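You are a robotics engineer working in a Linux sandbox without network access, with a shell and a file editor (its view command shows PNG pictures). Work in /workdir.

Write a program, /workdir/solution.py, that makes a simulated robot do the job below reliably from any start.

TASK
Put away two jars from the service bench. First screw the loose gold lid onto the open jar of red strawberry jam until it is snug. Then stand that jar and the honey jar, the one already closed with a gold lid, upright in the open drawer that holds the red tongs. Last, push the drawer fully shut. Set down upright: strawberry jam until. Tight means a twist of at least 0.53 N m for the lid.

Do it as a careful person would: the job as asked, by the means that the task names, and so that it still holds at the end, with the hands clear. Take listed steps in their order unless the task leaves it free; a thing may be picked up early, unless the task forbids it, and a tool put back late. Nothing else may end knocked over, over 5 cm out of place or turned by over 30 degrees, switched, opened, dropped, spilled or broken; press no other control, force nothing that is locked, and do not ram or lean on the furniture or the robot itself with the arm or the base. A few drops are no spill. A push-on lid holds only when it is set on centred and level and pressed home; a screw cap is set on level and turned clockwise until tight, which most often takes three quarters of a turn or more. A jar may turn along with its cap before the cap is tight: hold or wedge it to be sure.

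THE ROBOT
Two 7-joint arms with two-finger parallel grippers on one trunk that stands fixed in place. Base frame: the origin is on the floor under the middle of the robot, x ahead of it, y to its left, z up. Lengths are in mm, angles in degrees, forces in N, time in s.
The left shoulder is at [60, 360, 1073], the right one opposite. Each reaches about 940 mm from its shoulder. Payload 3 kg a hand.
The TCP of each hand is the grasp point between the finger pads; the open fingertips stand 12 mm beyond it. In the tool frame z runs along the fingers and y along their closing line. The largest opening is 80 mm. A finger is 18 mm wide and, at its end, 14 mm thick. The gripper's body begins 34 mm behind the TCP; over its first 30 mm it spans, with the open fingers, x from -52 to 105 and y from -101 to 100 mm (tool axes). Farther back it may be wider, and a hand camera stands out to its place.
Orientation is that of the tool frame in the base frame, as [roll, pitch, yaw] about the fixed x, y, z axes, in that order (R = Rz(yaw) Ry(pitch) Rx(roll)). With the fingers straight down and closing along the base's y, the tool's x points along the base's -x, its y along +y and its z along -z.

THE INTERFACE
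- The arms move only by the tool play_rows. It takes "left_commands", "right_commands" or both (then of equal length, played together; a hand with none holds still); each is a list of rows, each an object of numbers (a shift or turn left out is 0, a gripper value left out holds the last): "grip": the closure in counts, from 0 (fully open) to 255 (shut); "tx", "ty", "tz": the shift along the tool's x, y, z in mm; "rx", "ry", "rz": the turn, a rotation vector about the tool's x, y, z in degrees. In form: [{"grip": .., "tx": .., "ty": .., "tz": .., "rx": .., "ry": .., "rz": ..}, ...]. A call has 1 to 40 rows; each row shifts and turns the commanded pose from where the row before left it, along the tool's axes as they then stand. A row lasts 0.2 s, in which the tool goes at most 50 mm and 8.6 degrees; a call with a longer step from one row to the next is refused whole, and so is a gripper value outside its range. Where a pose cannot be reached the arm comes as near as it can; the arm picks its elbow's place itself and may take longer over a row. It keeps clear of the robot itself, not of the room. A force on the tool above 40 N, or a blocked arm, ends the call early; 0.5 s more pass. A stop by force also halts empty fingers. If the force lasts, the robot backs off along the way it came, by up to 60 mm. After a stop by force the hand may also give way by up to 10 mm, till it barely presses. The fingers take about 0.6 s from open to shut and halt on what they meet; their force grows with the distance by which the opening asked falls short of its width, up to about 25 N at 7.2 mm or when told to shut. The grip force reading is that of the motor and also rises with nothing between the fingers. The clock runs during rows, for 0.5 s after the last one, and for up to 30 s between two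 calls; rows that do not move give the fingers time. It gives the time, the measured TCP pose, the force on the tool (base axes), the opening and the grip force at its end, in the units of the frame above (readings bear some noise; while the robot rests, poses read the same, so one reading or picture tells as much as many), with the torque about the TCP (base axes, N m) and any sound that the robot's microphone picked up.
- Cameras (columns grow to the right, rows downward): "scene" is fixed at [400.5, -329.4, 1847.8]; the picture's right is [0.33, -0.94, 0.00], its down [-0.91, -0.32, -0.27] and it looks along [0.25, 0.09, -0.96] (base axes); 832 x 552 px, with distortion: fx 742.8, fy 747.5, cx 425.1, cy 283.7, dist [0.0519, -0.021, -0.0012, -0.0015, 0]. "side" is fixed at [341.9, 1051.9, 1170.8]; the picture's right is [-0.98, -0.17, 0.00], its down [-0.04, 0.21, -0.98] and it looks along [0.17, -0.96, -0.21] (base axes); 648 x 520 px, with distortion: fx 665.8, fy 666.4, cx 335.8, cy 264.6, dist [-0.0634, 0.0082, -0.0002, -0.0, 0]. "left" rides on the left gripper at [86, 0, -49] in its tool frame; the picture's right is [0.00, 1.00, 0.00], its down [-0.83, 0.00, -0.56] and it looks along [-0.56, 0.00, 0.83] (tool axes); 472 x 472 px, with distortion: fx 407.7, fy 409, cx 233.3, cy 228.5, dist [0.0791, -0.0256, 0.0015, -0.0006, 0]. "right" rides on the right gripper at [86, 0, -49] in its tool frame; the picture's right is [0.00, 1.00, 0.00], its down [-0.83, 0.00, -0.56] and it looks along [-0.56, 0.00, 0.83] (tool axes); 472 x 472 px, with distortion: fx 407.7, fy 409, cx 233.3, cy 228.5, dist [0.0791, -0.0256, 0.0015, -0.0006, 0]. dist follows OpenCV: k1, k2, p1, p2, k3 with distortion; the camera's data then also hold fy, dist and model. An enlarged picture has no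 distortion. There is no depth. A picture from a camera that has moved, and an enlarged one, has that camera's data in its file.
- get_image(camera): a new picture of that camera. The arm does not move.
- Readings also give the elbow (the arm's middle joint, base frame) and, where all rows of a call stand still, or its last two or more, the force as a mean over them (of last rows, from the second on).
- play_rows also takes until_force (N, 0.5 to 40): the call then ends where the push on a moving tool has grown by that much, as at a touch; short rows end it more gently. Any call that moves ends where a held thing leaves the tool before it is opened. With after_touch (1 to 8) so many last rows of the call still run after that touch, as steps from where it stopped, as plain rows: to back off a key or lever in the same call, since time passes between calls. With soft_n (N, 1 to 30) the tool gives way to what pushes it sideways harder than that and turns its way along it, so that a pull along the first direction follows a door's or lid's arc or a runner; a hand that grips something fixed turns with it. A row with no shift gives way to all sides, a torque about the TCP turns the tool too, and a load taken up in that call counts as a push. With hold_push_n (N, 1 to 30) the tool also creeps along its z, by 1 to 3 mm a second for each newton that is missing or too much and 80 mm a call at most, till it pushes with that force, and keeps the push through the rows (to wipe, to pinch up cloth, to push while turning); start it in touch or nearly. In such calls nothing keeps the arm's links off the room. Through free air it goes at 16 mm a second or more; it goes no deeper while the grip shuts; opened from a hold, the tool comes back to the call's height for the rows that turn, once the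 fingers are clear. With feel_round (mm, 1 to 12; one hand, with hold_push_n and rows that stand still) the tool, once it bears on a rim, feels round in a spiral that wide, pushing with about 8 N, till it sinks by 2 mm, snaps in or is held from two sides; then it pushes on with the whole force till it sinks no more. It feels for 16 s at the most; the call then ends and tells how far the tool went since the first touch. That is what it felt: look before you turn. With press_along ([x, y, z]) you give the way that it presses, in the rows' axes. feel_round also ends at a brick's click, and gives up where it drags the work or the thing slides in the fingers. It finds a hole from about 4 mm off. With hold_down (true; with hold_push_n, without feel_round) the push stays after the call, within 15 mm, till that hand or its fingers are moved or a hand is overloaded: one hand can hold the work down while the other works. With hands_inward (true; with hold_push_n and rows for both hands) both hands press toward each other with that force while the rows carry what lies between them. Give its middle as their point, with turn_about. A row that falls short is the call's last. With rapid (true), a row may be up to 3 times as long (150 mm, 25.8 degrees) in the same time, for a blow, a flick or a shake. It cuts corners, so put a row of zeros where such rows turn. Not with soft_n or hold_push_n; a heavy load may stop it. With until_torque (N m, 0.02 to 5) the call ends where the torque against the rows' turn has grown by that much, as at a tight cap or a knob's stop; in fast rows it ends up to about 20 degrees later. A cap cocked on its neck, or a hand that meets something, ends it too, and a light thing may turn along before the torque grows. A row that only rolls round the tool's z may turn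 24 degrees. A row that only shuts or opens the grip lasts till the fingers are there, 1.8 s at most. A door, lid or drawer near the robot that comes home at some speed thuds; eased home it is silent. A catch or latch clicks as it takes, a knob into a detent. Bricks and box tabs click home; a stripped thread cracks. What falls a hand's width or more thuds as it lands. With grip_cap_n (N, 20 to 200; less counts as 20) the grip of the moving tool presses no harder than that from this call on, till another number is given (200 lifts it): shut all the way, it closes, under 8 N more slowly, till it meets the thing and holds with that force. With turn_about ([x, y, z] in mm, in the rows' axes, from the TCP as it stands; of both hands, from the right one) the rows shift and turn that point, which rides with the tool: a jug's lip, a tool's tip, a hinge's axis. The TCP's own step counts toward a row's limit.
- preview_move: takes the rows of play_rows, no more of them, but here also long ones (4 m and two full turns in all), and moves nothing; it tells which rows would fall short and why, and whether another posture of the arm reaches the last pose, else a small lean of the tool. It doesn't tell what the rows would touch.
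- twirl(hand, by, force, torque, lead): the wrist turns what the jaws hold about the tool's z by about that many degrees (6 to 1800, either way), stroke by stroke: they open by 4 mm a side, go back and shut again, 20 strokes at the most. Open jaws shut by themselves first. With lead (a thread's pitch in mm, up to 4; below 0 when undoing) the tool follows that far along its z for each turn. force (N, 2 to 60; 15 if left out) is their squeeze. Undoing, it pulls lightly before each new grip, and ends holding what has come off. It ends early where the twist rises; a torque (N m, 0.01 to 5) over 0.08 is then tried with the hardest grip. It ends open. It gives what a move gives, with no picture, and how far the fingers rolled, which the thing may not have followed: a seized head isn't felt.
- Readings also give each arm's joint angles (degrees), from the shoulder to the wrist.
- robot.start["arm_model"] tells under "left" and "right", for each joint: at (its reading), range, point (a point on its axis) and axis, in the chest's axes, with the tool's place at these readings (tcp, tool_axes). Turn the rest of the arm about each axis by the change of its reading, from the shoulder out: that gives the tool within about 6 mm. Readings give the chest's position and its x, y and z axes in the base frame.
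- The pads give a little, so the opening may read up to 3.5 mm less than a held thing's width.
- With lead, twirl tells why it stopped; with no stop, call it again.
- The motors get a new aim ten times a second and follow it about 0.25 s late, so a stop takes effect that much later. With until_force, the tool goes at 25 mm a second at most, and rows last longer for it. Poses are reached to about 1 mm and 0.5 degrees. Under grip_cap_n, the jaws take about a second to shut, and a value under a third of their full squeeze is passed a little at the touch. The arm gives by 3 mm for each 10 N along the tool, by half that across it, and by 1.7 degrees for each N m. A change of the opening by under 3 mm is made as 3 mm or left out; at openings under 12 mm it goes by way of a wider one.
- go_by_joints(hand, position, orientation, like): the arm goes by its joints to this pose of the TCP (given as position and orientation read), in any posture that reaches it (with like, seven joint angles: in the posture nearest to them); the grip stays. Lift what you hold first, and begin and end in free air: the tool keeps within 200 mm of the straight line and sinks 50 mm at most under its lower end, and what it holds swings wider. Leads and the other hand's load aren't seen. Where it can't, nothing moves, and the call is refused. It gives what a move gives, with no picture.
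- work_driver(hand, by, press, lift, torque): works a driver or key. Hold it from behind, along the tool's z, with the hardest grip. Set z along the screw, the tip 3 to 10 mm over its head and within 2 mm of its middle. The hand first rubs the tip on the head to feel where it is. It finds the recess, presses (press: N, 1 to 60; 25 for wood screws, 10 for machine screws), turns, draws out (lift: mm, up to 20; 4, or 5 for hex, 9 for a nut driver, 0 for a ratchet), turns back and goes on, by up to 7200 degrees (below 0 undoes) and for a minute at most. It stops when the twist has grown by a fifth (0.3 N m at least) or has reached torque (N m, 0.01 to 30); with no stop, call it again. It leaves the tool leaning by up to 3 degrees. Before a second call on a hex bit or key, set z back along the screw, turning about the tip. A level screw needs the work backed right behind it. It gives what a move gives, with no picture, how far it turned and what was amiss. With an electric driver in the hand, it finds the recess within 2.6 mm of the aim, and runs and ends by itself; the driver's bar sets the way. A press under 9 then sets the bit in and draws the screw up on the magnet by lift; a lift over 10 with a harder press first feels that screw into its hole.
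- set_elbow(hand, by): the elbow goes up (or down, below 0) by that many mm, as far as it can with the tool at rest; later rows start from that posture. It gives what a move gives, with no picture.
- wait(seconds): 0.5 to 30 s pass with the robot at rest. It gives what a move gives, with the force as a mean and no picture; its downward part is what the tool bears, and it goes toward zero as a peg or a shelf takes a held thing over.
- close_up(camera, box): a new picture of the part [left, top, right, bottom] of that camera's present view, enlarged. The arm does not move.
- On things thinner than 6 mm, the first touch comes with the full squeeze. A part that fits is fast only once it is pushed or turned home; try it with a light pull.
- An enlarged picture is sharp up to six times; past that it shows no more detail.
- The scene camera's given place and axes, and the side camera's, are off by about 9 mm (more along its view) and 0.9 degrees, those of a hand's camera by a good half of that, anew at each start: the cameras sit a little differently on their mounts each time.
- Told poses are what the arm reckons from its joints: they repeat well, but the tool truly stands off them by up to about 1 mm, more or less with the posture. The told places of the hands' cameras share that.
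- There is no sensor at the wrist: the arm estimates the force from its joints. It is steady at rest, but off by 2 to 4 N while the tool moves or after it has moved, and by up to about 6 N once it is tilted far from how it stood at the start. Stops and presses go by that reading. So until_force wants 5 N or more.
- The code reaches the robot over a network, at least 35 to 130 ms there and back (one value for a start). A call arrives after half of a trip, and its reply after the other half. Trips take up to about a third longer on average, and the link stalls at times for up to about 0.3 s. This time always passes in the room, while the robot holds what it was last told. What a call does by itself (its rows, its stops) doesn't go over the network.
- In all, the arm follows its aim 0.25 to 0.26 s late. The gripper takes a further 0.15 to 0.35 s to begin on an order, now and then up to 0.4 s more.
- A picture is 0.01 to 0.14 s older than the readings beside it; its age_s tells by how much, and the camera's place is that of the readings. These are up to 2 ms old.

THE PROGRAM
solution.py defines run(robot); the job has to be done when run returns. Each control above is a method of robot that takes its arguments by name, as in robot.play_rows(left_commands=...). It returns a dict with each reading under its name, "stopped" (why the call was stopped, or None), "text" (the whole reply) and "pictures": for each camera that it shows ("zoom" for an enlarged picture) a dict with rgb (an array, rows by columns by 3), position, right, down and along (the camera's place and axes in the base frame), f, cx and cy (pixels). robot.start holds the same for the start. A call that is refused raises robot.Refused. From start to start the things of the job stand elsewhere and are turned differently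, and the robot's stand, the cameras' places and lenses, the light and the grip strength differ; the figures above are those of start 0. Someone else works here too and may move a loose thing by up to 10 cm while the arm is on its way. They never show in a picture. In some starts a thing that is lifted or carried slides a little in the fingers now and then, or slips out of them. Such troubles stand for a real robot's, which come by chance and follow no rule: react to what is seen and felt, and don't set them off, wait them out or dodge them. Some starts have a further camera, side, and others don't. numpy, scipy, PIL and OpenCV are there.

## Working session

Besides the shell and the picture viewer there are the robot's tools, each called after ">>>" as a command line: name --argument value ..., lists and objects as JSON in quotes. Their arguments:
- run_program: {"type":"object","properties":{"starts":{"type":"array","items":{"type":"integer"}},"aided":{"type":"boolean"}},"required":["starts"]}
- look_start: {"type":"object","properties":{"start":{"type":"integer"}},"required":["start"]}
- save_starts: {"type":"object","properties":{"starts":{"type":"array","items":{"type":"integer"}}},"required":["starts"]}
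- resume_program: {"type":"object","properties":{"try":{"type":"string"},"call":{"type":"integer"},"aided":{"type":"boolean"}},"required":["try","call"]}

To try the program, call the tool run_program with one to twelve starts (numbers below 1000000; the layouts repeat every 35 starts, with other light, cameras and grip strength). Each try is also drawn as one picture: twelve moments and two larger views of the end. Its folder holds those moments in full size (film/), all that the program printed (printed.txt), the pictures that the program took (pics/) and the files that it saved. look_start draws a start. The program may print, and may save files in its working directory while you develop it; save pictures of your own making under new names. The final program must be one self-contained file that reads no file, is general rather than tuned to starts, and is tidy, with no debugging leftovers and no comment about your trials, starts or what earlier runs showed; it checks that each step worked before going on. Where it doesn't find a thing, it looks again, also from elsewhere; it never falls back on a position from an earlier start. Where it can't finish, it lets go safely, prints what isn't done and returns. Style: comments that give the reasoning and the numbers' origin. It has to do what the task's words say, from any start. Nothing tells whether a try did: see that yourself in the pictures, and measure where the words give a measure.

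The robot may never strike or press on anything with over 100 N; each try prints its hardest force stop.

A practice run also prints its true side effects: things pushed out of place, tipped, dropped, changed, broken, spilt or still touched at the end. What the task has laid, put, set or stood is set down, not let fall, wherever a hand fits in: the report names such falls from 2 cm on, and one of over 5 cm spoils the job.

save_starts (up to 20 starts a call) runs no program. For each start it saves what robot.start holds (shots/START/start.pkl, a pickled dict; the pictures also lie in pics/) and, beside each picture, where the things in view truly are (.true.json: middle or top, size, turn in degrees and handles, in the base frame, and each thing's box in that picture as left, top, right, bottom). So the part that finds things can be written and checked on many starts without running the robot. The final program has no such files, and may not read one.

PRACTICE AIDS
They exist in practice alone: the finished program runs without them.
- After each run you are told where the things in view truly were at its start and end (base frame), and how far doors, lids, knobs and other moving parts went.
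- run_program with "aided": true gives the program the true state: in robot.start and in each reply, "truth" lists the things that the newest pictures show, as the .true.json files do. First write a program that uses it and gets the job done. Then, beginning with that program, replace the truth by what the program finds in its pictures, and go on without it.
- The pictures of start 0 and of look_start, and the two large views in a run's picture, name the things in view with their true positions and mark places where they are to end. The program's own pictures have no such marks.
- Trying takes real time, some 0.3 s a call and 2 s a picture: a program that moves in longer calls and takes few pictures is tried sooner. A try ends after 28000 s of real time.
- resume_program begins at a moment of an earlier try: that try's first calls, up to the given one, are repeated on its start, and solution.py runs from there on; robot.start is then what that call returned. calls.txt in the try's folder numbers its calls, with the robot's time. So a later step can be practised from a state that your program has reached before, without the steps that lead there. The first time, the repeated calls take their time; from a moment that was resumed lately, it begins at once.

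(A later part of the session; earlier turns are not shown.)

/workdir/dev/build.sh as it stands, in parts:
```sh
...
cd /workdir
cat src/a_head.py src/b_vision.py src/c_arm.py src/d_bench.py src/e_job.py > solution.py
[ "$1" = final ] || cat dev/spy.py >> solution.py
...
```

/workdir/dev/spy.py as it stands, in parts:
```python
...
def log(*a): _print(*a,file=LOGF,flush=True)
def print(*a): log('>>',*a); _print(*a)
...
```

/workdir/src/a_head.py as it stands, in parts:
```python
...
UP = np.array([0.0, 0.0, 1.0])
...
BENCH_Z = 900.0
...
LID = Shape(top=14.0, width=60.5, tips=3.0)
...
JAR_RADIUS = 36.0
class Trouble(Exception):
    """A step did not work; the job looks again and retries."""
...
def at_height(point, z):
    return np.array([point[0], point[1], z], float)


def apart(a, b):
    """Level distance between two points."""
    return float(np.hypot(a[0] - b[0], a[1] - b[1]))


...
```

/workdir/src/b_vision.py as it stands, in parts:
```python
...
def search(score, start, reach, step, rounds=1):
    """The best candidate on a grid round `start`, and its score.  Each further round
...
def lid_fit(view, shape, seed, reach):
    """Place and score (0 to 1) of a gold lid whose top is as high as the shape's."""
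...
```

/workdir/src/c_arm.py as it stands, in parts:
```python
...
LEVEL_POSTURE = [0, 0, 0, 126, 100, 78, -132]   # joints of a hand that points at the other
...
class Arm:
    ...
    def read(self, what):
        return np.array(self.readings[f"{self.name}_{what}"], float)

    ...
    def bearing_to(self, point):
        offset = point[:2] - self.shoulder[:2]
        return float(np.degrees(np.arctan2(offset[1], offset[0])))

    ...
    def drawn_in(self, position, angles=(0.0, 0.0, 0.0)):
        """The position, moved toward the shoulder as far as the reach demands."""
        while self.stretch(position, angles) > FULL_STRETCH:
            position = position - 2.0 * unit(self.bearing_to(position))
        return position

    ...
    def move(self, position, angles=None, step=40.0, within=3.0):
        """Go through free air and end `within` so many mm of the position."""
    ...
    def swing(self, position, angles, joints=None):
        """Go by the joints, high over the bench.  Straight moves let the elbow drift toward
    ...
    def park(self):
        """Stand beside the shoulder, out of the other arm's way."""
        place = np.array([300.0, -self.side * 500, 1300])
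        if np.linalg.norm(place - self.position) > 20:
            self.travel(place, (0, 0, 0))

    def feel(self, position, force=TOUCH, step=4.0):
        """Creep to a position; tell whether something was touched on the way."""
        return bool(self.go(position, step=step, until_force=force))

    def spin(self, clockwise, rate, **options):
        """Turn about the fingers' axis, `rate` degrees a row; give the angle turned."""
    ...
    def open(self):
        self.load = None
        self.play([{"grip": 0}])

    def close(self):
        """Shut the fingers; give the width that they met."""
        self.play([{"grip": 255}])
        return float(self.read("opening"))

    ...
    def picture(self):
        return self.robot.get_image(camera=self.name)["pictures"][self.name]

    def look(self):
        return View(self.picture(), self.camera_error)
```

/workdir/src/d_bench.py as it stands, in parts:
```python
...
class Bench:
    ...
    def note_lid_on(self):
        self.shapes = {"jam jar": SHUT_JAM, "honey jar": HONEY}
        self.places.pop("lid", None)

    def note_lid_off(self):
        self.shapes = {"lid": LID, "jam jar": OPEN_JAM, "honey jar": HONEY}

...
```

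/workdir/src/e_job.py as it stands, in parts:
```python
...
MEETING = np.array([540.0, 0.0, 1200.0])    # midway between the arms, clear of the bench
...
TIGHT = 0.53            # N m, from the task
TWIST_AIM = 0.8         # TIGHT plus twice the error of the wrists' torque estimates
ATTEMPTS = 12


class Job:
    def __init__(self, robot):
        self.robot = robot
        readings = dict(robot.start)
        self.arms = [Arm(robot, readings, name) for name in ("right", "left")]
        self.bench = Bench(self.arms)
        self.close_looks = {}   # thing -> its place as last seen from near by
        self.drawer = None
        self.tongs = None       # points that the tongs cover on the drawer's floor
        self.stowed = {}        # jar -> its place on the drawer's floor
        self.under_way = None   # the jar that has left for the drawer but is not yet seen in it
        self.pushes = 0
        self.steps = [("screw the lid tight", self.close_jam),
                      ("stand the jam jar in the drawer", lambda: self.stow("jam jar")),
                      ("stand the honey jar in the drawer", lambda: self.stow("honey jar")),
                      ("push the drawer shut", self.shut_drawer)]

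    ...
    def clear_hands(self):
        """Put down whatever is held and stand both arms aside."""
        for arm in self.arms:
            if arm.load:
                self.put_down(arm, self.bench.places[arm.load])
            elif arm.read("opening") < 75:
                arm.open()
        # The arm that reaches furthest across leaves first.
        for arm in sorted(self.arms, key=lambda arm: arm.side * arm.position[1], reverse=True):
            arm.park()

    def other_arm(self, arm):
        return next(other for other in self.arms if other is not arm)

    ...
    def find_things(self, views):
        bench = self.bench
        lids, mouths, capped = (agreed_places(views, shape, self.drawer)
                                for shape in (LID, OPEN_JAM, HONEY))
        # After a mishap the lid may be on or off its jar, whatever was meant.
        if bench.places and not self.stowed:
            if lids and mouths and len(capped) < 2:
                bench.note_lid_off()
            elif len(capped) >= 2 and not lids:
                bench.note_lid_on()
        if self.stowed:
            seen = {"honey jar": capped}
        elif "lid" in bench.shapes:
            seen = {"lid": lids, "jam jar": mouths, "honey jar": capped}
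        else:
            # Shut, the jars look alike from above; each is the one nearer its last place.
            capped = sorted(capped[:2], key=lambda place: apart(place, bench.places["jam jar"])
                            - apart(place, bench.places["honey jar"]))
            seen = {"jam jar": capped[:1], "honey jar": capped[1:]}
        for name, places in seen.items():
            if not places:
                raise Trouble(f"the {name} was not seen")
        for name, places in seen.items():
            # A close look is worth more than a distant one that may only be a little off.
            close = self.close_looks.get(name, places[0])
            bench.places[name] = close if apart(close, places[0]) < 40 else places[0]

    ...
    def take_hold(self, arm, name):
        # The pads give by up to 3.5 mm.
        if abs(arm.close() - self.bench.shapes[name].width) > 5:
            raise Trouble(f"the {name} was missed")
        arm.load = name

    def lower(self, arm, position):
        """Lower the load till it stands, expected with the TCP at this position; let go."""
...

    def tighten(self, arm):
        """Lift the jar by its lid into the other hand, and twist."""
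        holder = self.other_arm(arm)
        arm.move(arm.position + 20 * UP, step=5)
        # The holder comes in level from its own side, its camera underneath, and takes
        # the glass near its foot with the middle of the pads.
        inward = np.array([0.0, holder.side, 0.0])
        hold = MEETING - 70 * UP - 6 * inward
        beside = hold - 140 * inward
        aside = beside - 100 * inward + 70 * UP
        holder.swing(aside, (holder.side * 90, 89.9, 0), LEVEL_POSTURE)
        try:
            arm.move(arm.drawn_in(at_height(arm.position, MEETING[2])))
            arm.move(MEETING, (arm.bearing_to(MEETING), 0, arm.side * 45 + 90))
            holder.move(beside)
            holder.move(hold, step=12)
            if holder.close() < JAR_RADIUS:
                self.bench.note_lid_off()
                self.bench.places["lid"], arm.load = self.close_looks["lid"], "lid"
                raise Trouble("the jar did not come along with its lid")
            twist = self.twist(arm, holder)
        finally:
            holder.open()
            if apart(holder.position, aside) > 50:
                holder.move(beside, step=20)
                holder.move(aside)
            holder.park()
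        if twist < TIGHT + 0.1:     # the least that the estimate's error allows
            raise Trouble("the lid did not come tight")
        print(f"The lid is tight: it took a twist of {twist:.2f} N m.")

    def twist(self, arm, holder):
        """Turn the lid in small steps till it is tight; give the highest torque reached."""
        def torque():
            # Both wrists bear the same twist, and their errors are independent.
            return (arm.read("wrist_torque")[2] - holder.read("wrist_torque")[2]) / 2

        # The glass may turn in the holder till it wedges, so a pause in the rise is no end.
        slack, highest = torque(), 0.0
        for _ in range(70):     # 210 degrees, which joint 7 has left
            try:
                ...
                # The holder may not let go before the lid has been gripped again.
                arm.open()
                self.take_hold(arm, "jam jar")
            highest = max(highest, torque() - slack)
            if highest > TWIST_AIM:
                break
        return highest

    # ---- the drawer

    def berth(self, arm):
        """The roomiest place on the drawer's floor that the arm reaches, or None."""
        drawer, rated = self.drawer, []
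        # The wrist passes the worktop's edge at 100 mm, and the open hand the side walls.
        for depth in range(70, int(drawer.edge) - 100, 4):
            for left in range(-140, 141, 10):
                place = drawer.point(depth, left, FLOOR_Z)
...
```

```bash
cd /workdir && cat > solution.py <<'EOF'
def run(robot):
    s=robot.start
    print('stopped:',s['stopped'])
    for k in ('time_s','right_position','right_orientation','right_opening','right_wrist_force','right_wrist_torque','left_position','left_opening','left_wrist_force','left_wrist_torque'): print(k,s.get(k))
    print(s['text'][:400])
EOF
```

```text
(no output)
```

>>> resume_program --try "024_start1002" --call 128

```text
start 1002: the program ran to its end; ended at 219 s after 0 calls; force stops 0; side effects: spare jam is still touched; spare jam/cap is still touched; picture: runs/027_start1002/film.png
truly, at the start (base frame, mm): strawberry jam jar middle [935.0, -559.0, 951.0], turned 108.0 degrees; honey jar middle [911.0, -310.0, 948.0], turned -73.0 degrees; second left service bench drawer middle [829.0, -173.0, 626.0], slid to 240.0 (shut 0.0, open 655.0)
truly, at the end (base frame, mm): strawberry jam jar middle [538.0, -4.0, 1141.0], turned -16.0 degrees; honey jar middle [911.0, -310.0, 948.0], turned -73.0 degrees; second left service bench drawer middle [829.0, -173.0, 626.0], slid to 240.0 (shut 0.0, open 655.0); lid middle [538.0, -12.0, 1188.0], turned 145.0 degrees
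truly, parts that move: second left service bench drawer slides from 0 (shut) to 655 (open) mm: 240 at the start, 240 to 240 on the way, 240 at the end
stopped: None
time_s 218.8
right_position [539.3, 1.2, 1198.8]
right_orientation [-179.9, 0.0, -97.3]
right_opening 58.8
right_wrist_force [4.6, 3.8, -1.4]
right_wrist_torque [0.05, 0.16, 0.27]
left_position [538.4, 4.7, 1129.2]
left_opening 69.2
left_wrist_force [-4.6, -3.0, 0.5]
left_wrist_torque [-0.22, -0.55, -0.48]
time_s: 218.8
left_position: [538.4, 4.7, 1129.2]
left_orientation: [131.3, 89.1, 40.5]
left_wrist_force: [-4.6, -3.0, 0.5]
left_wrist_torque: [-0.22, -0.55, -0.48]
left_opening: 69.2
left_grip_force: 28.1
left_joint angles: [10.2, 3.2, 9.5, 128.3, 101.9, 75.3, -133.7]
left_elbow: [154.9, 329.1, 1384.0]
right_position: [539.3, 1.2, 1198.8]
right_orientation: [-179.9, 0.0, -97.3]
right_wrist_force:
```

>>> resume_program --try "024_start1002" --call 133

```text
start 1002: the program ran to its end; ended at 225 s after 0 calls; force stops 0; side effects: spare jam is still touched; spare jam/cap is still touched; picture: runs/028_start1002/film.png
truly, at the start (base frame, mm): strawberry jam jar middle [935.0, -559.0, 951.0], turned 108.0 degrees; honey jar middle [911.0, -310.0, 948.0], turned -73.0 degrees; second left service bench drawer middle [829.0, -173.0, 626.0], slid to 240.0 (shut 0.0, open 655.0)
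truly, at the end (base frame, mm): strawberry jam jar middle [535.0, -7.0, 1140.0], turned -17.0 degrees; honey jar middle [911.0, -310.0, 948.0], turned -73.0 degrees; second left service bench drawer middle [829.0, -173.0, 626.0], slid to 240.0 (shut 0.0, open 655.0); lid middle [533.0, -18.0, 1187.0], turned 145.0 degrees
truly, parts that move: second left service bench drawer slides from 0 (shut) to 655 (open) mm: 240 at the start, 240 to 240 on the way, 240 at the end
stopped: None
time_s 225.2
right_position [541.2, 0.7, 1198.7]
right_orientation [-179.7, 0.4, -112.7]
right_opening 54.5
right_wrist_force [11.6, 7.1, -1.1]
right_wrist_torque [0.22, 0.09, 0.27]
left_position [535.7, 2.5, 1128.9]
left_opening 69.2
left_wrist_force [-11.2, -5.1, 0.6]
left_wrist_torque [-0.12, -1.02, -0.33]
time_s: 225.2
left_position: [535.7, 2.5, 1128.9]
left_orientation: [115.7, 88.3, 24.9]
left_wrist_force: [-11.2, -5.1, 0.6]
left_wrist_torque: [-0.12, -1.02, -0.33]
left_opening: 69.2
left_grip_force: 27.9
left_joint angles: [10.4, 2.9, 9.7, 128.6, 102.1, 74.9, -134.6]
left_elbow: [152.9, 329.1, 1384.0]
right_position: [541.2, 0.7, 1198.7]
right_orientation: [-179.7, 0.4, -112.7]
right_wrist_forc
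```

>>> resume_program --try "024_start1002" --call 137

```text
start 1002: the program ran to its end; ended at 230 s after 0 calls; force stops 0; side effects: spare jam is still touched; spare jam/cap is still touched; picture: runs/029_start1002/film.png
truly, at the start (base frame, mm): strawberry jam jar middle [935.0, -559.0, 951.0], turned 108.0 degrees; honey jar middle [911.0, -310.0, 948.0], turned -73.0 degrees; second left service bench drawer middle [829.0, -173.0, 626.0], slid to 240.0 (shut 0.0, open 655.0)
truly, at the end (base frame, mm): strawberry jam jar middle [533.0, -8.0, 1141.0], turned -19.0 degrees; honey jar middle [911.0, -310.0, 948.0], turned -73.0 degrees; second left service bench drawer middle [829.0, -173.0, 626.0], slid to 240.0 (shut 0.0, open 655.0); lid middle [530.0, -21.0, 1187.0], turned 143.0 degrees
truly, parts that move: second left service bench drawer slides from 0 (shut) to 655 (open) mm: 240 at the start, 240 to 240 on the way, 240 at the end
stopped: None
time_s 230.3
right_position [543.2, -0.2, 1199.4]
right_orientation [180.0, 0.5, -124.1]
right_opening 51.0
right_wrist_force [14.9, 4.0, -0.4]
right_wrist_torque [0.38, 0.15, 0.47]
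left_position [534.5, 2.6, 1129.0]
left_opening 69.6
left_wrist_force [-14.5, -3.0, 1.0]
left_wrist_torque [-0.33, -1.23, -0.78]
time_s: 230.3
left_position: [534.5, 2.6, 1129.0]
left_orientation: [103.3, 88.0, 11.7]
left_wrist_force: [-14.5, -3.0, 1.0]
left_wrist_torque: [-0.33, -1.23, -0.78]
left_opening: 69.6
left_grip_force: 28.2
left_joint angles: [10.2, 3.2, 9.6, 128.4, 101.6, 75.8, -135.0]
left_elbow: [154.9, 329.1, 1384.0]
right_position: [543.2, -0.2, 1199.4]
right_orientation: [180.0, 0.5, -124.1]
right_wrist_forc
```

```bash
cd /workdir && for d in runs/027_* runs/028_* runs/029_*; do echo == $d; cat $d/printed.txt | cut -c1-400; done
```

```text
== runs/027_start1002
stopped: None
time_s 218.8
right_position [539.3, 1.2, 1198.8]
right_orientation [-179.9, 0.0, -97.3]
right_opening 58.8
right_wrist_force [4.6, 3.8, -1.4]
right_wrist_torque [0.05, 0.16, 0.27]
left_position [538.4, 4.7, 1129.2]
left_opening 69.2
left_wrist_force [-4.6, -3.0, 0.5]
left_wrist_torque [-0.22, -0.55, -0.48]
time_s: 218.8
left_position: [538.4, 4.7, 1129.2]
left_orientation: [131.3, 89.1, 40.5]
left_wrist_force: [-4.6, -3.0, 0.5]
left_wrist_torque: [-0.22, -0.55, -0.48]
left_opening: 69.2
left_grip_force: 28.1
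left_joint angles: [10.2, 3.2, 9.5, 128.3, 101.9, 75.3, -133.7]
left_elbow: [154.9, 329.1, 1384.0]
right_position: [539.3, 1.2, 1198.8]
right_orientation: [-179.9, 0.0, -97.3]
right_wrist_force:
== runs/028_start1002
stopped: None
time_s 225.2
right_position [541.2, 0.7, 1198.7]
right_orientation [-179.7, 0.4, -112.7]
right_opening 54.5
right_wrist_force [11.6, 7.1, -1.1]
right_wrist_torque [0.22, 0.09, 0.27]
left_position [535.7, 2.5, 1128.9]
left_opening 69.2
left_wrist_force [-11.2, -5.1, 0.6]
left_wrist_torque [-0.12, -1.02, -0.33]
time_s: 225.2
left_position: [535.7, 2.5, 1128.9]
left_orientation: [115.7, 88.3, 24.9]
left_wrist_force: [-11.2, -5.1, 0.6]
left_wrist_torque: [-0.12, -1.02, -0.33]
left_opening: 69.2
left_grip_force: 27.9
left_joint angles: [10.4, 2.9, 9.7, 128.6, 102.1, 74.9, -134.6]
left_elbow: [152.9, 329.1, 1384.0]
right_position: [541.2, 0.7, 1198.7]
right_orientation: [-179.7, 0.4, -112.7]
right_wrist_forc
== runs/029_start1002
stopped: None
time_s 230.3
right_position [543.2, -0.2, 1199.4]
right_orientation [180.0, 0.5, -124.1]
right_opening 51.0
right_wrist_force [14.9, 4.0, -0.4]
right_wrist_torque [0.38, 0.15, 0.47]
left_position [534.5, 2.6, 1129.0]
left_opening 69.6
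left_wrist_force [-14.5, -3.0, 1.0]
left_wrist_torque [-0.33, -1.23, -0.78]
time_s: 230.3
left_position: [534.5, 2.6, 1129.0]
left_orientation: [103.3, 88.0, 11.7]
left_wrist_force: [-14.5, -3.0, 1.0]
left_wrist_torque: [-0.33, -1.23, -0.78]
left_opening: 69.6
left_grip_force: 28.2
left_joint angles: [10.2, 3.2, 9.6, 128.4, 101.6, 75.8, -135.0]
left_elbow: [154.9, 329.1, 1384.0]
right_position: [543.2, -0.2, 1199.4]
right_orientation: [180.0, 0.5, -124.1]
right_wrist_forc
```

```bash
cd /workdir && python3 - <<'EOF'
import glob,re
rows=[]
for f in sorted(glob.glob('runs/*/log.txt')):
    L=[l for l in open(f) if 'spin<twist' in l]
    if not L: continue
    T=[float(re.search(r'Tz (\S+)',l).group(1)) for l in L]
    O=[float(re.search(r' op (\S+)',l).group(1)) for l in L]
    G=float(re.search(r' op \S+ (\S+)',L[0]).group(1))
    print(f[5:-8],len(L),'G',G,' '.join(f'{t*100:.0f}' for t in T)[:150],'| op',min(O),max(O))
EOF
```

```text
010_start0 5 G 23.4 45 64 57 75 95 | op 59.5 59.5
010_start10 12 G 33.7 40 47 55 62 51 36 56 73 73 86 96 103 | op 59.5 60.5
010_start14 7 G 37.4 35 47 68 66 75 75 87 | op 59.4 59.9
010_start2 14 G 31.1 27 30 50 41 63 64 61 66 69 54 48 40 40 84 | op 59.4 60.5
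010_start22 10 G 28.6 31 38 57 60 82 87 66 91 95 103 | op 59.5 60.2
010_start25 11 G 39.8 19 24 27 43 55 66 29 40 46 73 91 | op 59.4 59.7
010_start30 9 G 24.9 42 47 51 72 53 65 79 82 92 | op 59.8 59.8
010_start4 8 G 31.5 24 27 33 20 41 57 69 81 | op 59.4 60.2
010_start7 8 G 26.8 23 27 27 41 45 58 60 76 | op 59.9 59.9
010_start9 6 G 27.5 32 49 69 75 76 95 | op 59.5 59.7
011_start1 11 G 36.7 30 42 59 56 71 77 85 44 60 70 99 | op 59.5 59.5
011_start11 7 G 38.7 26 19 37 48 68 76 88 | op 59.7 59.7
011_start12 7 G 31.6 29 45 42 52 64 80 95 | op 59.2 59.2
011_start13 9 G 35.6 30 45 50 58 67 52 32 37 90 | op 59.5 60.2
011_start15 5 G 33.0 11 30 38 48 67 | op 59.4 59.4
011_start16 5 G 29.9 29 39 49 80 83 | op 59.9 59.9
011_start2 7 G 30.8 23 44 44 59 60 72 77 | op 60.3 60.3
011_start3 5 G 21.7 39 54 66 73 90 | op 59.5 59.5
011_start5 9 G 34.6 27 41 47 64 42 57 63 78 101 | op 59.3 59.5
011_start6 7 G 26.6 17 24 46 22 40 46 64 | op 59.4 59.7
011_start7 7 G 25.8 6 31 49 59 63 77 78 | op 59.6 59.6
011_start8 13 G 43.1 28 44 43 52 57 49 33 66 71 63 35 30 88 | op 59.4 60.2
012_start52 11 G 31.0 49 54 48 69 86 80 67 43 46 85 86 | op 59.3 60.5
012_start53 8 G 27.7 25 43 49 51 55 55 71 77 | op 59.4 60.2
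012_start54 8 G 27.6 47 57 61 46 76 75 82 104 | op 59.4 59.9
012_start55 6 G 40.6 31 45 55 60 75 81 | op 59.4 59.4
012_start56 14 G 31.7 25 37 40 49 73 81 76 74 58 57 42 26 59 89 | op 59.4 60.5
012_start58 6 G 29.1 33 35 43 39 56 93 | op 59.4 60.1
012_start59 6 G 42.4 1 30 25 36 54 76 | op 59.7 59.7
012_start61 7 G 23.0 23 39 42 46 48 57 67 | op 59.7 59.7
012_start62 7 G 25.1 13 28 30 24 36 56 72 | op 59.4 59.6
012_start63 5 G 36.6 46 56 60 62 83 | op 59.7 59.7
012_start64 6 G 42.5 23 15 47 60 66 85 | op 59.4 59.4
012_start66 10 G 30.0 19 38 38 42 30 55 47 72 75 80 | op 59.4 59.5
013_start100 6 G 41.6 44 54 53 61 69 90 | op 59.5 59.8
013_start67 6 G 30.3 38 45 47 59 73 86 | op 59.4 59.4
013_start68 17 G 32.9 51 51 68 77 85 89 105 101 101 86 105 90 93 95 116 119 140 | op 59.2 60.0
013_start69 7 G 22.8 38 41 54 61 73 96 92 | op 59.5 59.5
013_start70 6 G 25.1 46 50 68 80 85 92 | op 59.6 59.6
013_start74 11 G 24.3 15 32 29 45 44 52 54 55 80 87 103 | op 59.6 60.5
013_start79 6 G 33.7 45 56 67 77 93 105 | op 60.0 60.0
013_start80 11 G 35.7 19 28 37 44 41 32 31 70 79 76 73 | op 59.3 60.5
013_start84 9 G 39.7 29 30 61 58 69 78 71 98 106 | op 59.3 59.7
013_start92 10 G 38.5 29 48 46 56 53 70 84 81 85 107 | op 59.2 60.0
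013_start95 8 G 42.9 31 47 54 65 75 77 27 88 | op 59.4 59.4
013_start97 15 G 41.6 -1 -7 -5 -3 -1 -15 12 0 19 9 27 56 52 70 67 | op 59.5 59.5
023_start102 9 G 23.9 14 39 44 40 61 65 71 52 79 | op 59.8 60.1
023_start109 6 G 27.7 38 36 53 55 57 80 | op 59.5 59.8
023_start118 8 G 23.0 14 32 32 46 60 62 50 81 | op 59.8 59.8
025_start1002 6 G 26.2 -4 9 25 45 47 52 | op 59.6 59.6
```

```bash
cd /workdir && python3 - <<'EOF'
import glob,re
for f in sorted(glob.glob('runs/024*/calls.txt')):
    L=[l.split() for l in open(f)]
    t=[float(l[1]) for l in L]; d=[b-a for a,b in zip(t,t[1:])]
    best=cur=0
    for x,l in zip(d,L[1:]):
        cur=cur+1 if 0.9<x<1.45 and l[3]=='play_rows' else 0
        best=max(best,cur)
    print(f[5:-10],best,open(f.replace('calls','printed')).read()[:120].replace('\n',' | '))
EOF
grep -n "def held_lid_fit" -A32 src/b_vision.py
```

```text
024_start1001 14 The lid is tight: it took a twist of 0.93 N m. | 
024_start1002 30 Trying again: the jam jar slipped out of the right hand. | Trying again: the jam jar was missed. | Trying again: the honey j
024_start1003 16 The lid is tight: it took a twist of 0.90 N m. | 
024_start1004 7 The lid is tight: it took a twist of 0.91 N m. | 
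024_start1005 9 The lid is tight: it took a twist of 0.96 N m. | 
024_start1006 4 The lid is tight: it took a twist of 0.88 N m. | Trying again: the honey jar slipped out of the left hand. | 
024_start1007 8 The lid is tight: it took a twist of 0.94 N m. | 
024_start1008 5 The lid is tight: it took a twist of 1.04 N m. | 
024_start1009 11 The lid is tight: it took a twist of 0.88 N m. | 
024_start1010 7 The lid is tight: it took a twist of 0.83 N m. | 
024_start1011 7 The lid is tight: it took a twist of 0.89 N m. | 
024_start1012 10 The lid is tight: it took a twist of 0.95 N m. | 
140:def held_lid_fit(view, position):
141-    """The middle of the top of the lid that an upright hand with its TCP here holds."""
142-    def score(tops):
143-        return gold_edge(view, lid_outline(view, tops[:, None], LID.width))
144-
145-    # It may have been gripped off centre, and have slid down in the fingers since.
146-    return search(score, position - 4 * UP, (4, 4, 6), (1, 1, 1), 3)[0]
147-
148-
149-def mouth_fit(view, seed, reach):
150-    """Place and score (0 to 1) of the open jar: a red disc under a dark glass rim."""
151-    disc = np.r_[circle(0, 10, 6), circle(0, 19, 12), circle(0, 28, 18)]
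152-    toward = at_height(view.place - seed, 0)
153-    # On the camera's side the jam shows through the glass below its surface as well.
154-    beyond = JAR_RADIUS * AROUND[AROUND @ toward < 0.3 * np.linalg.norm(toward)]
155-
156-    def coarse(spots):
157-        surface = on_bench(spots, JAM_LEVEL)
158-        return (view.mean(view.red, surface + disc) - view.mean(view.red, surface + beyond)
159-                - view.mean(view.gold, on_bench(spots, OPEN_JAM.top) + disc))
160-
161-    def fine(spots):
162-        rim = on_bench(spots, OPEN_JAM.top - 1) + RIM_RADIUS * AROUND
163-        darker = sum(view.step(view.light, rim + side * AROUND, side * AROUND)
164-                     for side in (-1.2, 1.2))
165-        return np.clip(darker, -1, 1).mean(-1)
166-
167-    spot, score = search(coarse, seed[:2], (reach, reach), (4, 4), 2)
168-    spot, _ = search(fine, spot, (5, 5), (1, 1), 3)
169-    return at_height(spot, BENCH_Z), score
170-
171-
172-def sightings(view, shape):
```

```bash
cd /workdir && cp src/e_job.py dev/e_job_024.py && python3 - <<'EOF'
p='src/e_job.py'
s=open(p).read()

s=s.replace('''TWIST_AIM = 0.8         # TIGHT plus twice the error of the wrists' torque estimates
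ATTEMPTS = 12

''','''TWIST_ERROR = 0.14      # the most by which the wrists' torque estimates overrate a twist
ATTEMPTS = 12


def holder_route(holder):
    """Where the hand that holds the glass stands aside, waits beside the jar, and grips it."""
    # It comes in level from its own side, its camera underneath, and takes the glass near
    # its foot with the middle of the pads.
    inward = np.array([0.0, holder.side, 0.0])
    hold = MEETING - 70 * UP - 6 * inward
    return hold - 240 * inward + 70 * UP, hold - 140 * inward, hold


def crosswise(arm, ahead=0):
    """The attitude in which the upper hand closes at right angles to the holder, or so
    many degrees anticlockwise of it."""
    bearing = arm.bearing_to(MEETING)
    return (bearing, 0, arm.side * 90 - 90 + ahead - bearing)

''')

s=s.replace('''        self.stowed = {}        # jar -> its place on the drawer's floor
''','''        self.holder = None      # the arm that has come over to hold the glass
        self.stowed = {}        # jar -> its place on the drawer's floor
''')

s=s.replace('''        """Put down whatever is held and stand both arms aside."""
        for arm in self.arms:
''','''        """Put down whatever is held and stand both arms aside."""
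        if self.holder:
            self.dismiss_holder()
        for arm in self.arms:
''')

s=s.replace('''            seen = {"lid": lids, "jam jar": mouths, "honey jar": capped}
        else:
''','''            seen = {"lid": lids, "jam jar": mouths, "honey jar": capped}
        elif len(capped) < 2:
            raise Trouble("one of the jars was not seen")
        else:
''')

a=s.index('    def tighten(self, arm):'); b=s.index('    # ---- the drawer')
s=s[:a]+'''    def tighten(self, arm):
        """Lift the jar by its lid into the other hand, and twist."""
        holder = self.other_arm(arm)
        aside, beside, hold = holder_route(holder)
        arm.move(arm.position + 20 * UP, step=5)
        holder.swing(aside, (holder.side * 90, 89.9, 0), LEVEL_POSTURE)
        self.holder = holder
        arm.move(arm.drawn_in(at_height(arm.position, MEETING[2])))
        # The jar can tilt about either hand's closing line, and works its way out of the
        # fingers when the two line up.  So strokes stay within 30 degrees of crosswise.
        arm.move(MEETING, crosswise(arm, 30))
        holder.move(beside)
        holder.move(hold, step=12)
        for _ in range(4):
            if holder.close() < JAR_RADIUS:
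                self.bench.note_lid_off()
                self.bench.places["lid"], arm.load = self.close_looks["lid"], "lid"
                raise Trouble("the jar did not come along with its lid")
            twist = self.stroke(arm, holder)
            if twist > TIGHT + TWIST_ERROR:
                print(f"The lid is tight: it took a twist of {twist:.2f} N m.")
                self.dismiss_holder()
                return
            holder.open()
            arm.move(MEETING, crosswise(arm, 30))
        raise Trouble("the lid did not come tight")

    def stroke(self, arm, holder):
        """Turn the lid by up to 60 degrees in small steps; give the highest torque reached."""
        def torque():
            # Both wrists bear the same twist, and their errors are independent.
            return (arm.read("wrist_torque")[2] - holder.read("wrist_torque")[2]) / 2

        # Glass and lid skid in the pads till they wedge, so a pause in the rise is no end.
        slack, highest = torque(), 0.0
        for _ in range(20):
            arm.spin(3, 1.5)
            highest = max(highest, torque() - slack)
            if highest > TIGHT + 2 * TWIST_ERROR:
                break
        return highest

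    def dismiss_holder(self):
        """Take the holder away, but only once the jar hangs from the other hand."""
        holder, arm = self.holder, self.other_arm(self.holder)
        if not arm.load and JAR_RADIUS < holder.read("opening") < 75:
            # Closing crosswise, the fingers set a tilted jar upright again.
            arm.open()
            arm.move(MEETING, crosswise(arm))
            self.take_hold(arm, "jam jar")
        holder.open()
        aside, beside, _ = holder_route(holder)
        if apart(holder.position, aside) > 50:
            holder.move(beside, step=20)
            holder.move(aside)
        self.holder = None
        holder.park()

'''+s[b:]
open(p,'w').write(s)
EOF
cat > dev/t9.py <<'EOF'
def run(robot):
    job=Job(robot); arm,holder=job.arms
    job.bench.note_lid_on(); job.holder=holder
    holder.angles=np.array([-90,89.9,0.])
    b=arm.bearing_to(MEETING); arm.angles=np.array([b,0,arm.angles[0]-b])
    job.dismiss_holder()
    log('load',arm.load)
    arm.picture(); robot.get_image(camera='scene')
EOF
cat src/a_head.py src/b_vision.py src/c_arm.py src/d_bench.py src/e_job.py dev/t9.py dev/spy.py > solution.py; sed -n 137,146p runs/024_start1002/calls.txt
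```

```text
137 230.3 s play_rows
138 231.8 s play_rows
139 234.5 s play_rows
140 236.6 s play_rows
141 238.7 s play_rows
142 241.4 s play_rows
143 242.2 s play_rows
144 244.1 s play_rows
145 247.1 s go_by_joints
146 248.6 s play_rows
```

>>> resume_program --try "024_start1002" --call 138 --aided true

```text
start 1002: the program crashed; ended at 241 s after 5 calls; force stops 0; side effects: spare jam tipped; spare tongs tipped; spare jam was dropped, not set down; strawberry jam jar was let fall 46 cm into its place; picture: runs/030_start1002/film.png
truly, at the start (base frame, mm): strawberry jam jar middle [935.0, -559.0, 951.0], turned 108.0 degrees; honey jar middle [911.0, -310.0, 948.0], turned -73.0 degrees; second left service bench drawer middle [829.0, -173.0, 626.0], slid to 240.0 (shut 0.0, open 655.0)
truly, at the end (base frame, mm): strawberry jam jar middle [678.0, -29.0, 646.0], turned -24.0 degrees; honey jar middle [911.0, -310.0, 948.0], turned -73.0 degrees; second left service bench drawer middle [827.0, -173.0, 626.0], slid to 242.2 (shut 0.0, open 655.0)
truly, parts that move: second left service bench drawer slides from 0 (shut) to 655 (open) mm: 240 at the start, 240 to 242.2 on the way, 242.2 at the end
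Traceback (most recent call last):
  File "solution.py", line 1259, in run
    try: _run(Spy(robot))
         ~~~~^^^^^^^^^^^^
  File "solution.py", line 1209, in run
    job.dismiss_holder()
    ~~~~~~~~~~~~~~~~~~^^
  File "solution.py", line 1094, in dismiss_holder
    self.take_hold(arm, "jam jar")
    ~~~~~~~~~~~~~~^^^^^^^^^^^^^^^^
  File "solution.py", line 969, in take_hold
    raise Trouble(f"the {name} was missed")
<run_path>.Trouble: the jam jar was missed
```

```bash
cd /workdir && cat runs/030_start1002/printed.txt; cut -c1-330 runs/030_start1002/log.txt
```

```text
Traceback (most recent call last):
  File "solution.py", line 1259, in run
    try: _run(Spy(robot))
         ~~~~^^^^^^^^^^^^
  File "solution.py", line 1209, in run
    job.dismiss_holder()
    ~~~~~~~~~~~~~~~~~~^^
  File "solution.py", line 1094, in dismiss_holder
    self.take_hold(arm, "jam jar")
    ~~~~~~~~~~~~~~^^^^^^^^^^^^^^^^
  File "solution.py", line 969, in take_hold
    raise Trouble(f"the {name} was missed")
<run_path>.Trouble: the jam jar was missed
   234.5 r open<dismiss_holder [547.8, -0.1, 1200.4] [179.8, 1.2, -128.1] F [1.1, -0.4, 0.1] Tz -0.1 op 79.9 0.1 q [32, 7, 4, 90, 0, 81, -15]  str[539, -6, 1140]y-17t23 hon[911, -310, 948]y-73t0 lid[538, -25, 1184]y145t23
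   237.6 r move<dismiss_holder [537.6, -6.4, 1202.7] [-178.0, 0.5, -178.6] F [20.6, -11.7, 7.1] Tz 0.57 op 79.9 0.4 q [34, 6, 2, 90, -2, 83, 36]  str[526, -19, 1139]y-46t23 lid[509, -28, 1183]y116t23
   238.5 r move<dismiss_holder [540.3, -1.3, 1203.4] [-179.6, 0.1, 179.6] F [17.7, -13.9, 15.6] Tz 0.49 op 80.1 0.4 q [34, 7, 2, 90, 0, 83, 37]  str[526, -16, 1137]y-45t22 lid[510, -23, 1182]y117t22
   239.4 r move<dismiss_holder [540.7, -0.6, 1202.2] [-179.9, 0.1, 179.9] F [18.5, -15.2, 17.8] Tz 0.55 op 80.1 0.3 q [34, 7, 2, 90, 0, 82, 37]  str[527, -15, 1136]y-45t22 lid[510, -22, 1180]y117t22
   240.6 r close<take_hold<dismiss_holder [532.4, 8.0, 1191.5] [178.8, -0.9, 179.1] F [1.6, -1.3, 1.2] Tz -0.18 op 0.0 19.2 q [34, 6, 3, 92, 1, 80, 38] STOP  the held thing left the tool; the commanded pose is now the measured one heard: thud, thud str[677, -28, 646]y-24t90
```

```bash
cd /workdir && sed -n 1,215p src/b_vision.py
```

```text
# --------------------------------------------------------------------------- vision

# Outline of an open finger pad as its own camera sees it (tool frame, the +y finger):
# along the end face, across the tip, round the far corner and up the far side.
PAD_OUTLINE = np.array([[6.5, 51, 11.3], [6.5, 40, 11.3], [-4, 40, 11.5],
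                        [-8.5, 40, 7], [-8.5, 40, -5]])
AROUND = circle(0, 1.0, 48)
LID_ROUNDING = 1.0      # its edges are rounded, so the outline runs a little inside them
RIM_RADIUS = 26.5       # middle of the glass at the jar's mouth
JAM_LEVEL = 65.0        # height of the jam's surface
LEAST_SCORE = 0.3       # blur takes a distant outline's score down to about this


class View:
    """A hand-camera picture, undistorted, with the camera's mounting error taken out.

    `error` is a shift along the camera's axes and a roll about its line of sight.
    Colours are logarithms of channel ratios, which shadows and exposure leave alone."""

    def __init__(self, picture, error):
        axes = np.array([picture[key] for key in ("right", "down", "along")], float)
        self.place = picture["position"] + error[:3] @ axes
        self.axes = Rotation.from_euler("z", -error[3], degrees=True).as_matrix() @ axes
        self.lens = np.array([[picture["f"], 0, picture["cx"]],
                              [0, picture["fy"], picture["cy"]], [0, 0, 1]])
        size = picture["rgb"].shape[1::-1]
        maps = cv2.initUndistortRectifyMap(self.lens, np.array(picture["dist"]), None,
                                           self.lens, size, cv2.CV_32FC1)
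        rgb = cv2.GaussianBlur(picture["rgb"].astype(np.float32), (0, 0), 0.6)
        rgb = cv2.remap(rgb, *maps, cv2.INTER_LINEAR, borderValue=(np.nan,) * 3)
        red, green, blue = np.log(rgb + 8).transpose(2, 0, 1)
        self.light = (red + green + blue) / 3
        self.redness = red - green      # wood 0.2, honey 0.4 to 0.8, jam 0.7 to 1.6
        self.yellow = green - blue      # floor 0.1, wood 0.3, gold 0.8
        self.red = np.clip((self.redness - 0.4) / 0.3, 0, 1) * (self.yellow < 0.3)
        self.gold = np.clip((self.yellow - 0.45) / 0.25, 0, 1)

    def project(self, points):
        seen = (points - self.place) @ (self.lens @ self.axes).T
        return seen[..., :2] / np.maximum(seen[..., 2:], 1.0)

    def on_level(self, pixels, z):
        """Where the rays of these pixels meet a level plane."""
        pixels = np.reshape(pixels, (-1, 2))
        rays = np.c_[pixels, np.ones(len(pixels))] @ np.linalg.inv(self.lens @ self.axes).T
        return self.place + rays * (z - self.place[2]) / np.minimum(rays[:, 2:], -1e-3)

    def sample(self, channel, points):
        """Values of a channel where points appear; NaN outside the picture."""
        column, row = np.moveaxis(self.project(points), -1, 0)
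        return map_coordinates(channel, [row, column], order=1, cval=np.nan, prefilter=False)

    def mean(self, channel, points):
        """Mean over the last axis of the points; those out of sight count as zero."""
        return np.nan_to_num(self.sample(channel, points)).mean(-1)

    def step(self, channel, points, across):
        """How much higher the channel is on one side of the points than on the other."""
        return np.nan_to_num(self.sample(channel, points + across)
                             - self.sample(channel, points - across))


def search(score, start, reach, step, rounds=1):
    """The best candidate on a grid round `start`, and its score.  Each further round
    searches a grid half as wide-meshed round the best so far."""
    best, reach, step = (np.array(v, float) for v in (start, reach, step))
    for _ in range(rounds):
        ticks = [s * np.arange(-n, n + 1) for s, n in zip(step, np.ceil(reach / step))]
        grid = best + np.stack(np.meshgrid(*ticks), -1).reshape(-1, len(best))
        scores = np.concatenate([score(grid[i:i + 4000]) for i in range(0, len(grid), 4000)])
        best = grid[np.argmax(scores)]
        reach, step = np.minimum(reach, step), step / 2
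    return best, float(scores.max())


def polyline(corners, count):
    """`count` points on each side of a polyline."""
    corners = np.asarray(corners, float)
    part = (np.arange(count)[:, None, None] + 0.5) / count
    return (corners[:-1] + part * (corners[1:] - corners[:-1])).reshape(-1, 3)


def mounting_error(pictures, position, axes):
    """Error of a hand camera's told place, from where it sees its own open fingers.
    `position` and `axes` are the tool's pose at the last picture."""
    views = [View(picture, np.zeros(4)) for picture in pictures]
    # The dark pads stay put in the pictures while the background changes.
    view, light = views[-1], np.max([view.light for view in views], axis=0)
    pad = polyline(PAD_OUTLINE, 10)
    pads = (position + np.r_[pad, pad * [1, -1, 1]] @ axes.T - view.place) @ view.axes.T
    outward = np.repeat([[0, -1, 1], [0, 1, 1]], len(pad), axis=0) @ axes.T

    def score(errors, margin):
        rolls = Rotation.from_euler("z", errors[:, 3:], degrees=True).as_matrix()
        points = view.place + (pads - errors[:, None, :3]) @ rolls @ view.axes
        return np.clip(view.step(light, points, margin * outward), -0.6, 0.6).mean(-1)

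    # The reach is three times the stated mounting error, which is largest along the view.
    error, _ = search(lambda e: score(e, 1.5), np.zeros(4), (12, 12, 21, 0), (1.5, 1.5, 3, 1))
    error, _ = search(lambda e: score(e, 0.6), error, (2, 2, 4, 1.2), (0.7, 0.7, 1.4, 0.4), 2)
    return search(lambda e: score(e, 0.25), error, (0.4, 0.4, 0.8, 0.2), (0.2, 0.2, 0.4, 0.1), 2)[0]


def on_bench(spots, height=0.0):
    """Level coordinates as points so high over the bench, ready to have offsets added."""
    return np.c_[spots, np.full(len(spots), BENCH_Z + height)][:, None]


def lid_outline(view, tops, width):
    """Outlines of level lids with the middles of their tops at these points."""
    points = tops - LID_ROUNDING * UP + width / 2 * AROUND
    # Toward the camera the outline is the skirt's lower edge, elsewhere the top's.
    facing = ((view.place - points) * AROUND).sum(-1, keepdims=True) > 0
    return points - facing * (LID_HEIGHT - 2 * LID_ROUNDING) * UP


def gold_edge(view, outlines):
    """How sharply the colour turns gold across each outline."""
    return np.clip(view.step(view.yellow, outlines, -AROUND), -0.4, 0.4).mean(-1)


def lid_fit(view, shape, seed, reach):
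    """Place and score (0 to 1) of a gold lid whose top is as high as the shape's."""
    disc = np.r_[circle(0, 10, 6), circle(0, 19, 12), circle(0, 26, 18)]

    def outline(spots):
        return lid_outline(view, on_bench(spots, shape.top), shape.width)

    def coarse(spots):
        return (view.mean(view.gold, on_bench(spots, shape.top) + disc)
                - view.mean(view.gold, outline(spots) + 4.0 * AROUND))

    spot, _ = search(coarse, seed[:2], (reach, reach), (4, 4), 2)
    spot, _ = search(lambda spots: gold_edge(view, outline(spots)), spot, (4, 4), (1, 1), 3)
    # Only at its true height does a lid look the right size, gold right up to the outline.
    score = view.step(view.gold, outline([spot]), -2.5 * AROUND).mean()
    return at_height(spot, BENCH_Z), float(score)


def held_lid_fit(view, position):
    """The middle of the top of the lid that an upright hand with its TCP here holds."""
    def score(tops):
        return gold_edge(view, lid_outline(view, tops[:, None], LID.width))

    # It may have been gripped off centre, and have slid down in the fingers since.
    return search(score, position - 4 * UP, (4, 4, 6), (1, 1, 1), 3)[0]


def mouth_fit(view, seed, reach):
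    """Place and score (0 to 1) of the open jar: a red disc under a dark glass rim."""
    disc = np.r_[circle(0, 10, 6), circle(0, 19, 12), circle(0, 28, 18)]
    toward = at_height(view.place - seed, 0)
    # On the camera's side the jam shows through the glass below its surface as well.
    beyond = JAR_RADIUS * AROUND[AROUND @ toward < 0.3 * np.linalg.norm(toward)]

    def coarse(spots):
        surface = on_bench(spots, JAM_LEVEL)
        return (view.mean(view.red, surface + disc) - view.mean(view.red, surface + beyond)
                - view.mean(view.gold, on_bench(spots, OPEN_JAM.top) + disc))

    def fine(spots):
        rim = on_bench(spots, OPEN_JAM.top - 1) + RIM_RADIUS * AROUND
        darker = sum(view.step(view.light, rim + side * AROUND, side * AROUND)
                     for side in (-1.2, 1.2))
        return np.clip(darker, -1, 1).mean(-1)

    spot, score = search(coarse, seed[:2], (reach, reach), (4, 4), 2)
    spot, _ = search(fine, spot, (5, 5), (1, 1), 3)
    return at_height(spot, BENCH_Z), score


def sightings(view, shape):
    """Places where the picture shows a thing of this shape, each with its score."""
    is_open = shape is OPEN_JAM
    colour, level = (view.red, JAM_LEVEL) if is_open else (view.gold, shape.top)
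    mask = cv2.morphologyEx(np.uint8(colour > 0.5), cv2.MORPH_OPEN, np.ones((5, 5)))
    _, _, stats, middles = cv2.connectedComponentsWithStats(mask)
    found = []
    for area, middle in zip(stats[1:, cv2.CC_STAT_AREA], middles[1:]):
        seed = view.on_level(middle, BENCH_Z + level)[0]
        distance = np.linalg.norm(seed - view.place)
        # Specks under a tenth of a lid's area, and things far beyond reach, don't count.
        if distance > 1200 or area * (distance / view.lens[0, 0]) ** 2 < 300:
            continue
        if is_open:
            place, score = mouth_fit(view, seed, 52)
        else:
            place, score = lid_fit(view, shape, seed, 36)
            rival = HONEY if shape is LID else LID
            seed = view.on_level(view.project(place + shape.top * UP), BENCH_Z + rival.top)[0]
            if lid_fit(view, rival, seed, 8)[1] > score:
                continue
        if score > LEAST_SCORE and all(apart(place, other) > 20 for other, _ in found):
            found.append((place, score))
    return found


def agreed_places(views, shape, drawer):
    """Places on the worktop with a thing of this shape; first, where most views agree."""
    seen = []
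    for view in views:
        for place, score in sightings(view, shape):
            depth, left = drawer.local(place)
            if 0 < depth - drawer.edge < 500 and left < BENCH_END:
                seen.append((place, score))
    places = []
    while seen:
        groups = [[other for other in seen if apart(other[0], place) < 30] for place, _ in seen]
        members, scores = zip(*max(groups, key=lambda group: sum(score for _, score in group)))
        places.append(np.average(members, axis=0, weights=scores))
        seen = [other for other in seen if apart(other[0], places[-1]) > 60]
    return places


def tongs_points(view):
```

```bash
cd /workdir && python3 - <<'EOF'
p='src/e_job.py'
s=open(p).read()
s=s.replace('''            # Closing crosswise, the fingers set a tilted jar upright again.
            arm.open()
            arm.move(MEETING, crosswise(arm))
            self.take_hold(arm, "jam jar")
        holder.open()
''','''            self.take_back(arm)
        holder.open()
''')
s=s.replace('''        holder.park()

    # ---- the drawer
''','''        holder.park()

    def take_back(self, arm):
        """Grip the lid anew, crosswise, wherever the jar has tilted to in the holder."""
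        above = MEETING + 50 * UP
        arm.open()
        arm.move(at_height(arm.position, above[2]), step=10)
        arm.move(above, crosswise(arm))
        place, _ = lid_fit(arm.look(), LID._replace(top=MEETING[2] - BENCH_Z), MEETING, 40)
        arm.move(at_height(place, above[2]))
        # A tilted lid stands a little lower.
        if arm.feel(at_height(place, MEETING[2] - 8)):
            raise Trouble(f"the {arm.name} hand met something on its way to the lid")
        self.take_hold(arm, "jam jar")

    # ---- the drawer
''')
open(p,'w').write(s)
EOF
cat src/a_head.py src/b_vision.py src/c_arm.py src/d_bench.py src/e_job.py dev/t9.py dev/spy.py > solution.py
```

```text
(no output)
```

>>> resume_program --try "024_start1002" --call 138 --aided true

```text
start 1002: the program crashed; ended at 240 s after 5 calls; force stops 0; side effects: spare jam is still touched; picture: runs/031_start1002/film.png
truly, at the start (base frame, mm): strawberry jam jar middle [935.0, -559.0, 951.0], turned 108.0 degrees; honey jar middle [911.0, -310.0, 948.0], turned -73.0 degrees; second left service bench drawer middle [829.0, -173.0, 626.0], slid to 240.0 (shut 0.0, open 655.0)
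truly, at the end (base frame, mm): strawberry jam jar middle [539.0, -6.0, 1140.0], turned -17.0 degrees; honey jar middle [911.0, -310.0, 948.0], turned -73.0 degrees; second left service bench drawer middle [829.0, -173.0, 626.0], slid to 240.0 (shut 0.0, open 655.0); lid middle [538.0, -25.0, 1184.0], turned 145.0 degrees
truly, parts that move: second left service bench drawer slides from 0 (shut) to 655 (open) mm: 240 at the start, 240 to 240 on the way, 240 at the end
Traceback (most recent call last):
  File "solution.py", line 1269, in run
    try: _run(Spy(robot))
         ~~~~^^^^^^^^^^^^
  File "solution.py", line 1219, in run
    job.dismiss_holder()
    ~~~~~~~~~~~~~~~~~~^^
  File "solution.py", line 1091, in dismiss_holder
    self.take_back(arm)
    ~~~~~~~~~~~~~~^^^^^
  File "solution.py", line 1106, in take_back
    place, _ = lid_fit(arm.look(), LID._replace(top=MEETING[2] - BENCH_Z), MEETING, 40)
                       ~~~~~~~~^^
  File "solution.py", line 592, in look
    return View(self.picture(), self.camera_error)
  File "solution.py", line 108, in __init__
    self.place = picture["position"] + error[:3] @ axes
                                       ~~~~~^^^^
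TypeError: 'NoneType' object is not subscriptable
```

```bash
cd /workdir && cut -c1-330 runs/031_start1002/log.txt
```

```text
   234.5 r open<take_back<dismiss_holder [547.8, -0.1, 1200.4] [179.8, 1.2, -128.1] F [1.1, -0.4, 0.1] Tz -0.1 op 79.9 0.1 q [32, 7, 4, 90, 0, 81, -15]  str[539, -6, 1140]y-17t23 hon[911, -310, 948]y-73t0 lid[538, -25, 1184]y145t23
   236.6 r move<take_back<dismiss_holder [539.1, 0.5, 1247.1] [-179.7, -1.0, -128.0] F [0.7, -0.6, 0.8] Tz -0.21 op 79.9 0.1 q [32, 9, 4, 80, -1, 91, -14]  
   237.4 r move<take_back<dismiss_holder [547.1, -0.0, 1250.8] [-180.0, -0.1, -128.0] F [0.7, -0.4, 0.5] Tz -0.26 op 79.9 0.1 q [32, 9, 4, 79, 0, 90, -15]  str[539, -7, 1140]y-17t23
   239.9 r move<take_back<dismiss_holder [540.6, -0.2, 1249.4] [-179.9, 0.0, 179.7] F [1.6, -0.2, -0.5] Tz -0.11 op 79.9 0.0 q [34, 8, 2, 81, 0, 90, 37]  str[539, -6, 1140]y-17t23
  PIC 0 right take_back<dismiss_holder 
```

```bash
cd /workdir && sed -i 's/job.holder=holder/job.holder=holder; arm.camera_error=np.zeros(4)/' dev/t9.py && cat src/a_head.py src/b_vision.py src/c_arm.py src/d_bench.py src/e_job.py dev/t9.py dev/spy.py > solution.py
```

```text
(no output)
```

>>> resume_program --try "024_start1002" --call 138 --aided true

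```text
start 1002: the program crashed; ended at 247 s after 8 calls; force stops 0; side effects: spare jam is still touched; spare jam/cap is still touched; picture: runs/032_start1002/film.png
truly, at the start (base frame, mm): strawberry jam jar middle [935.0, -559.0, 951.0], turned 108.0 degrees; honey jar middle [911.0, -310.0, 948.0], turned -73.0 degrees; second left service bench drawer middle [829.0, -173.0, 626.0], slid to 240.0 (shut 0.0, open 655.0)
truly, at the end (base frame, mm): strawberry jam jar middle [541.0, -8.0, 1127.0], turned -13.0 degrees; honey jar middle [911.0, -310.0, 948.0], turned -73.0 degrees; second left service bench drawer middle [829.0, -173.0, 626.0], slid to 240.0 (shut 0.0, open 655.0); lid middle [541.0, -33.0, 1168.0], turned 150.0 degrees
truly, parts that move: second left service bench drawer slides from 0 (shut) to 655 (open) mm: 240 at the start, 240 to 240 on the way, 240 at the end
Traceback (most recent call last):
  File "solution.py", line 1269, in run
    try: _run(Spy(robot))
         ~~~~^^^^^^^^^^^^
  File "solution.py", line 1219, in run
    job.dismiss_holder()
    ~~~~~~~~~~~~~~~~~~^^
  File "solution.py", line 1091, in dismiss_holder
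    self.take_back(arm)
    ~~~~~~~~~~~~~~^^^^^
  File "solution.py", line 1111, in take_back
    self.take_hold(arm, "jam jar")
    ~~~~~~~~~~~~~~^^^^^^^^^^^^^^^^
  File "solution.py", line 969, in take_hold
    raise Trouble(f"the {name} was missed")
<run_path>.Trouble: the jam jar was missed
```

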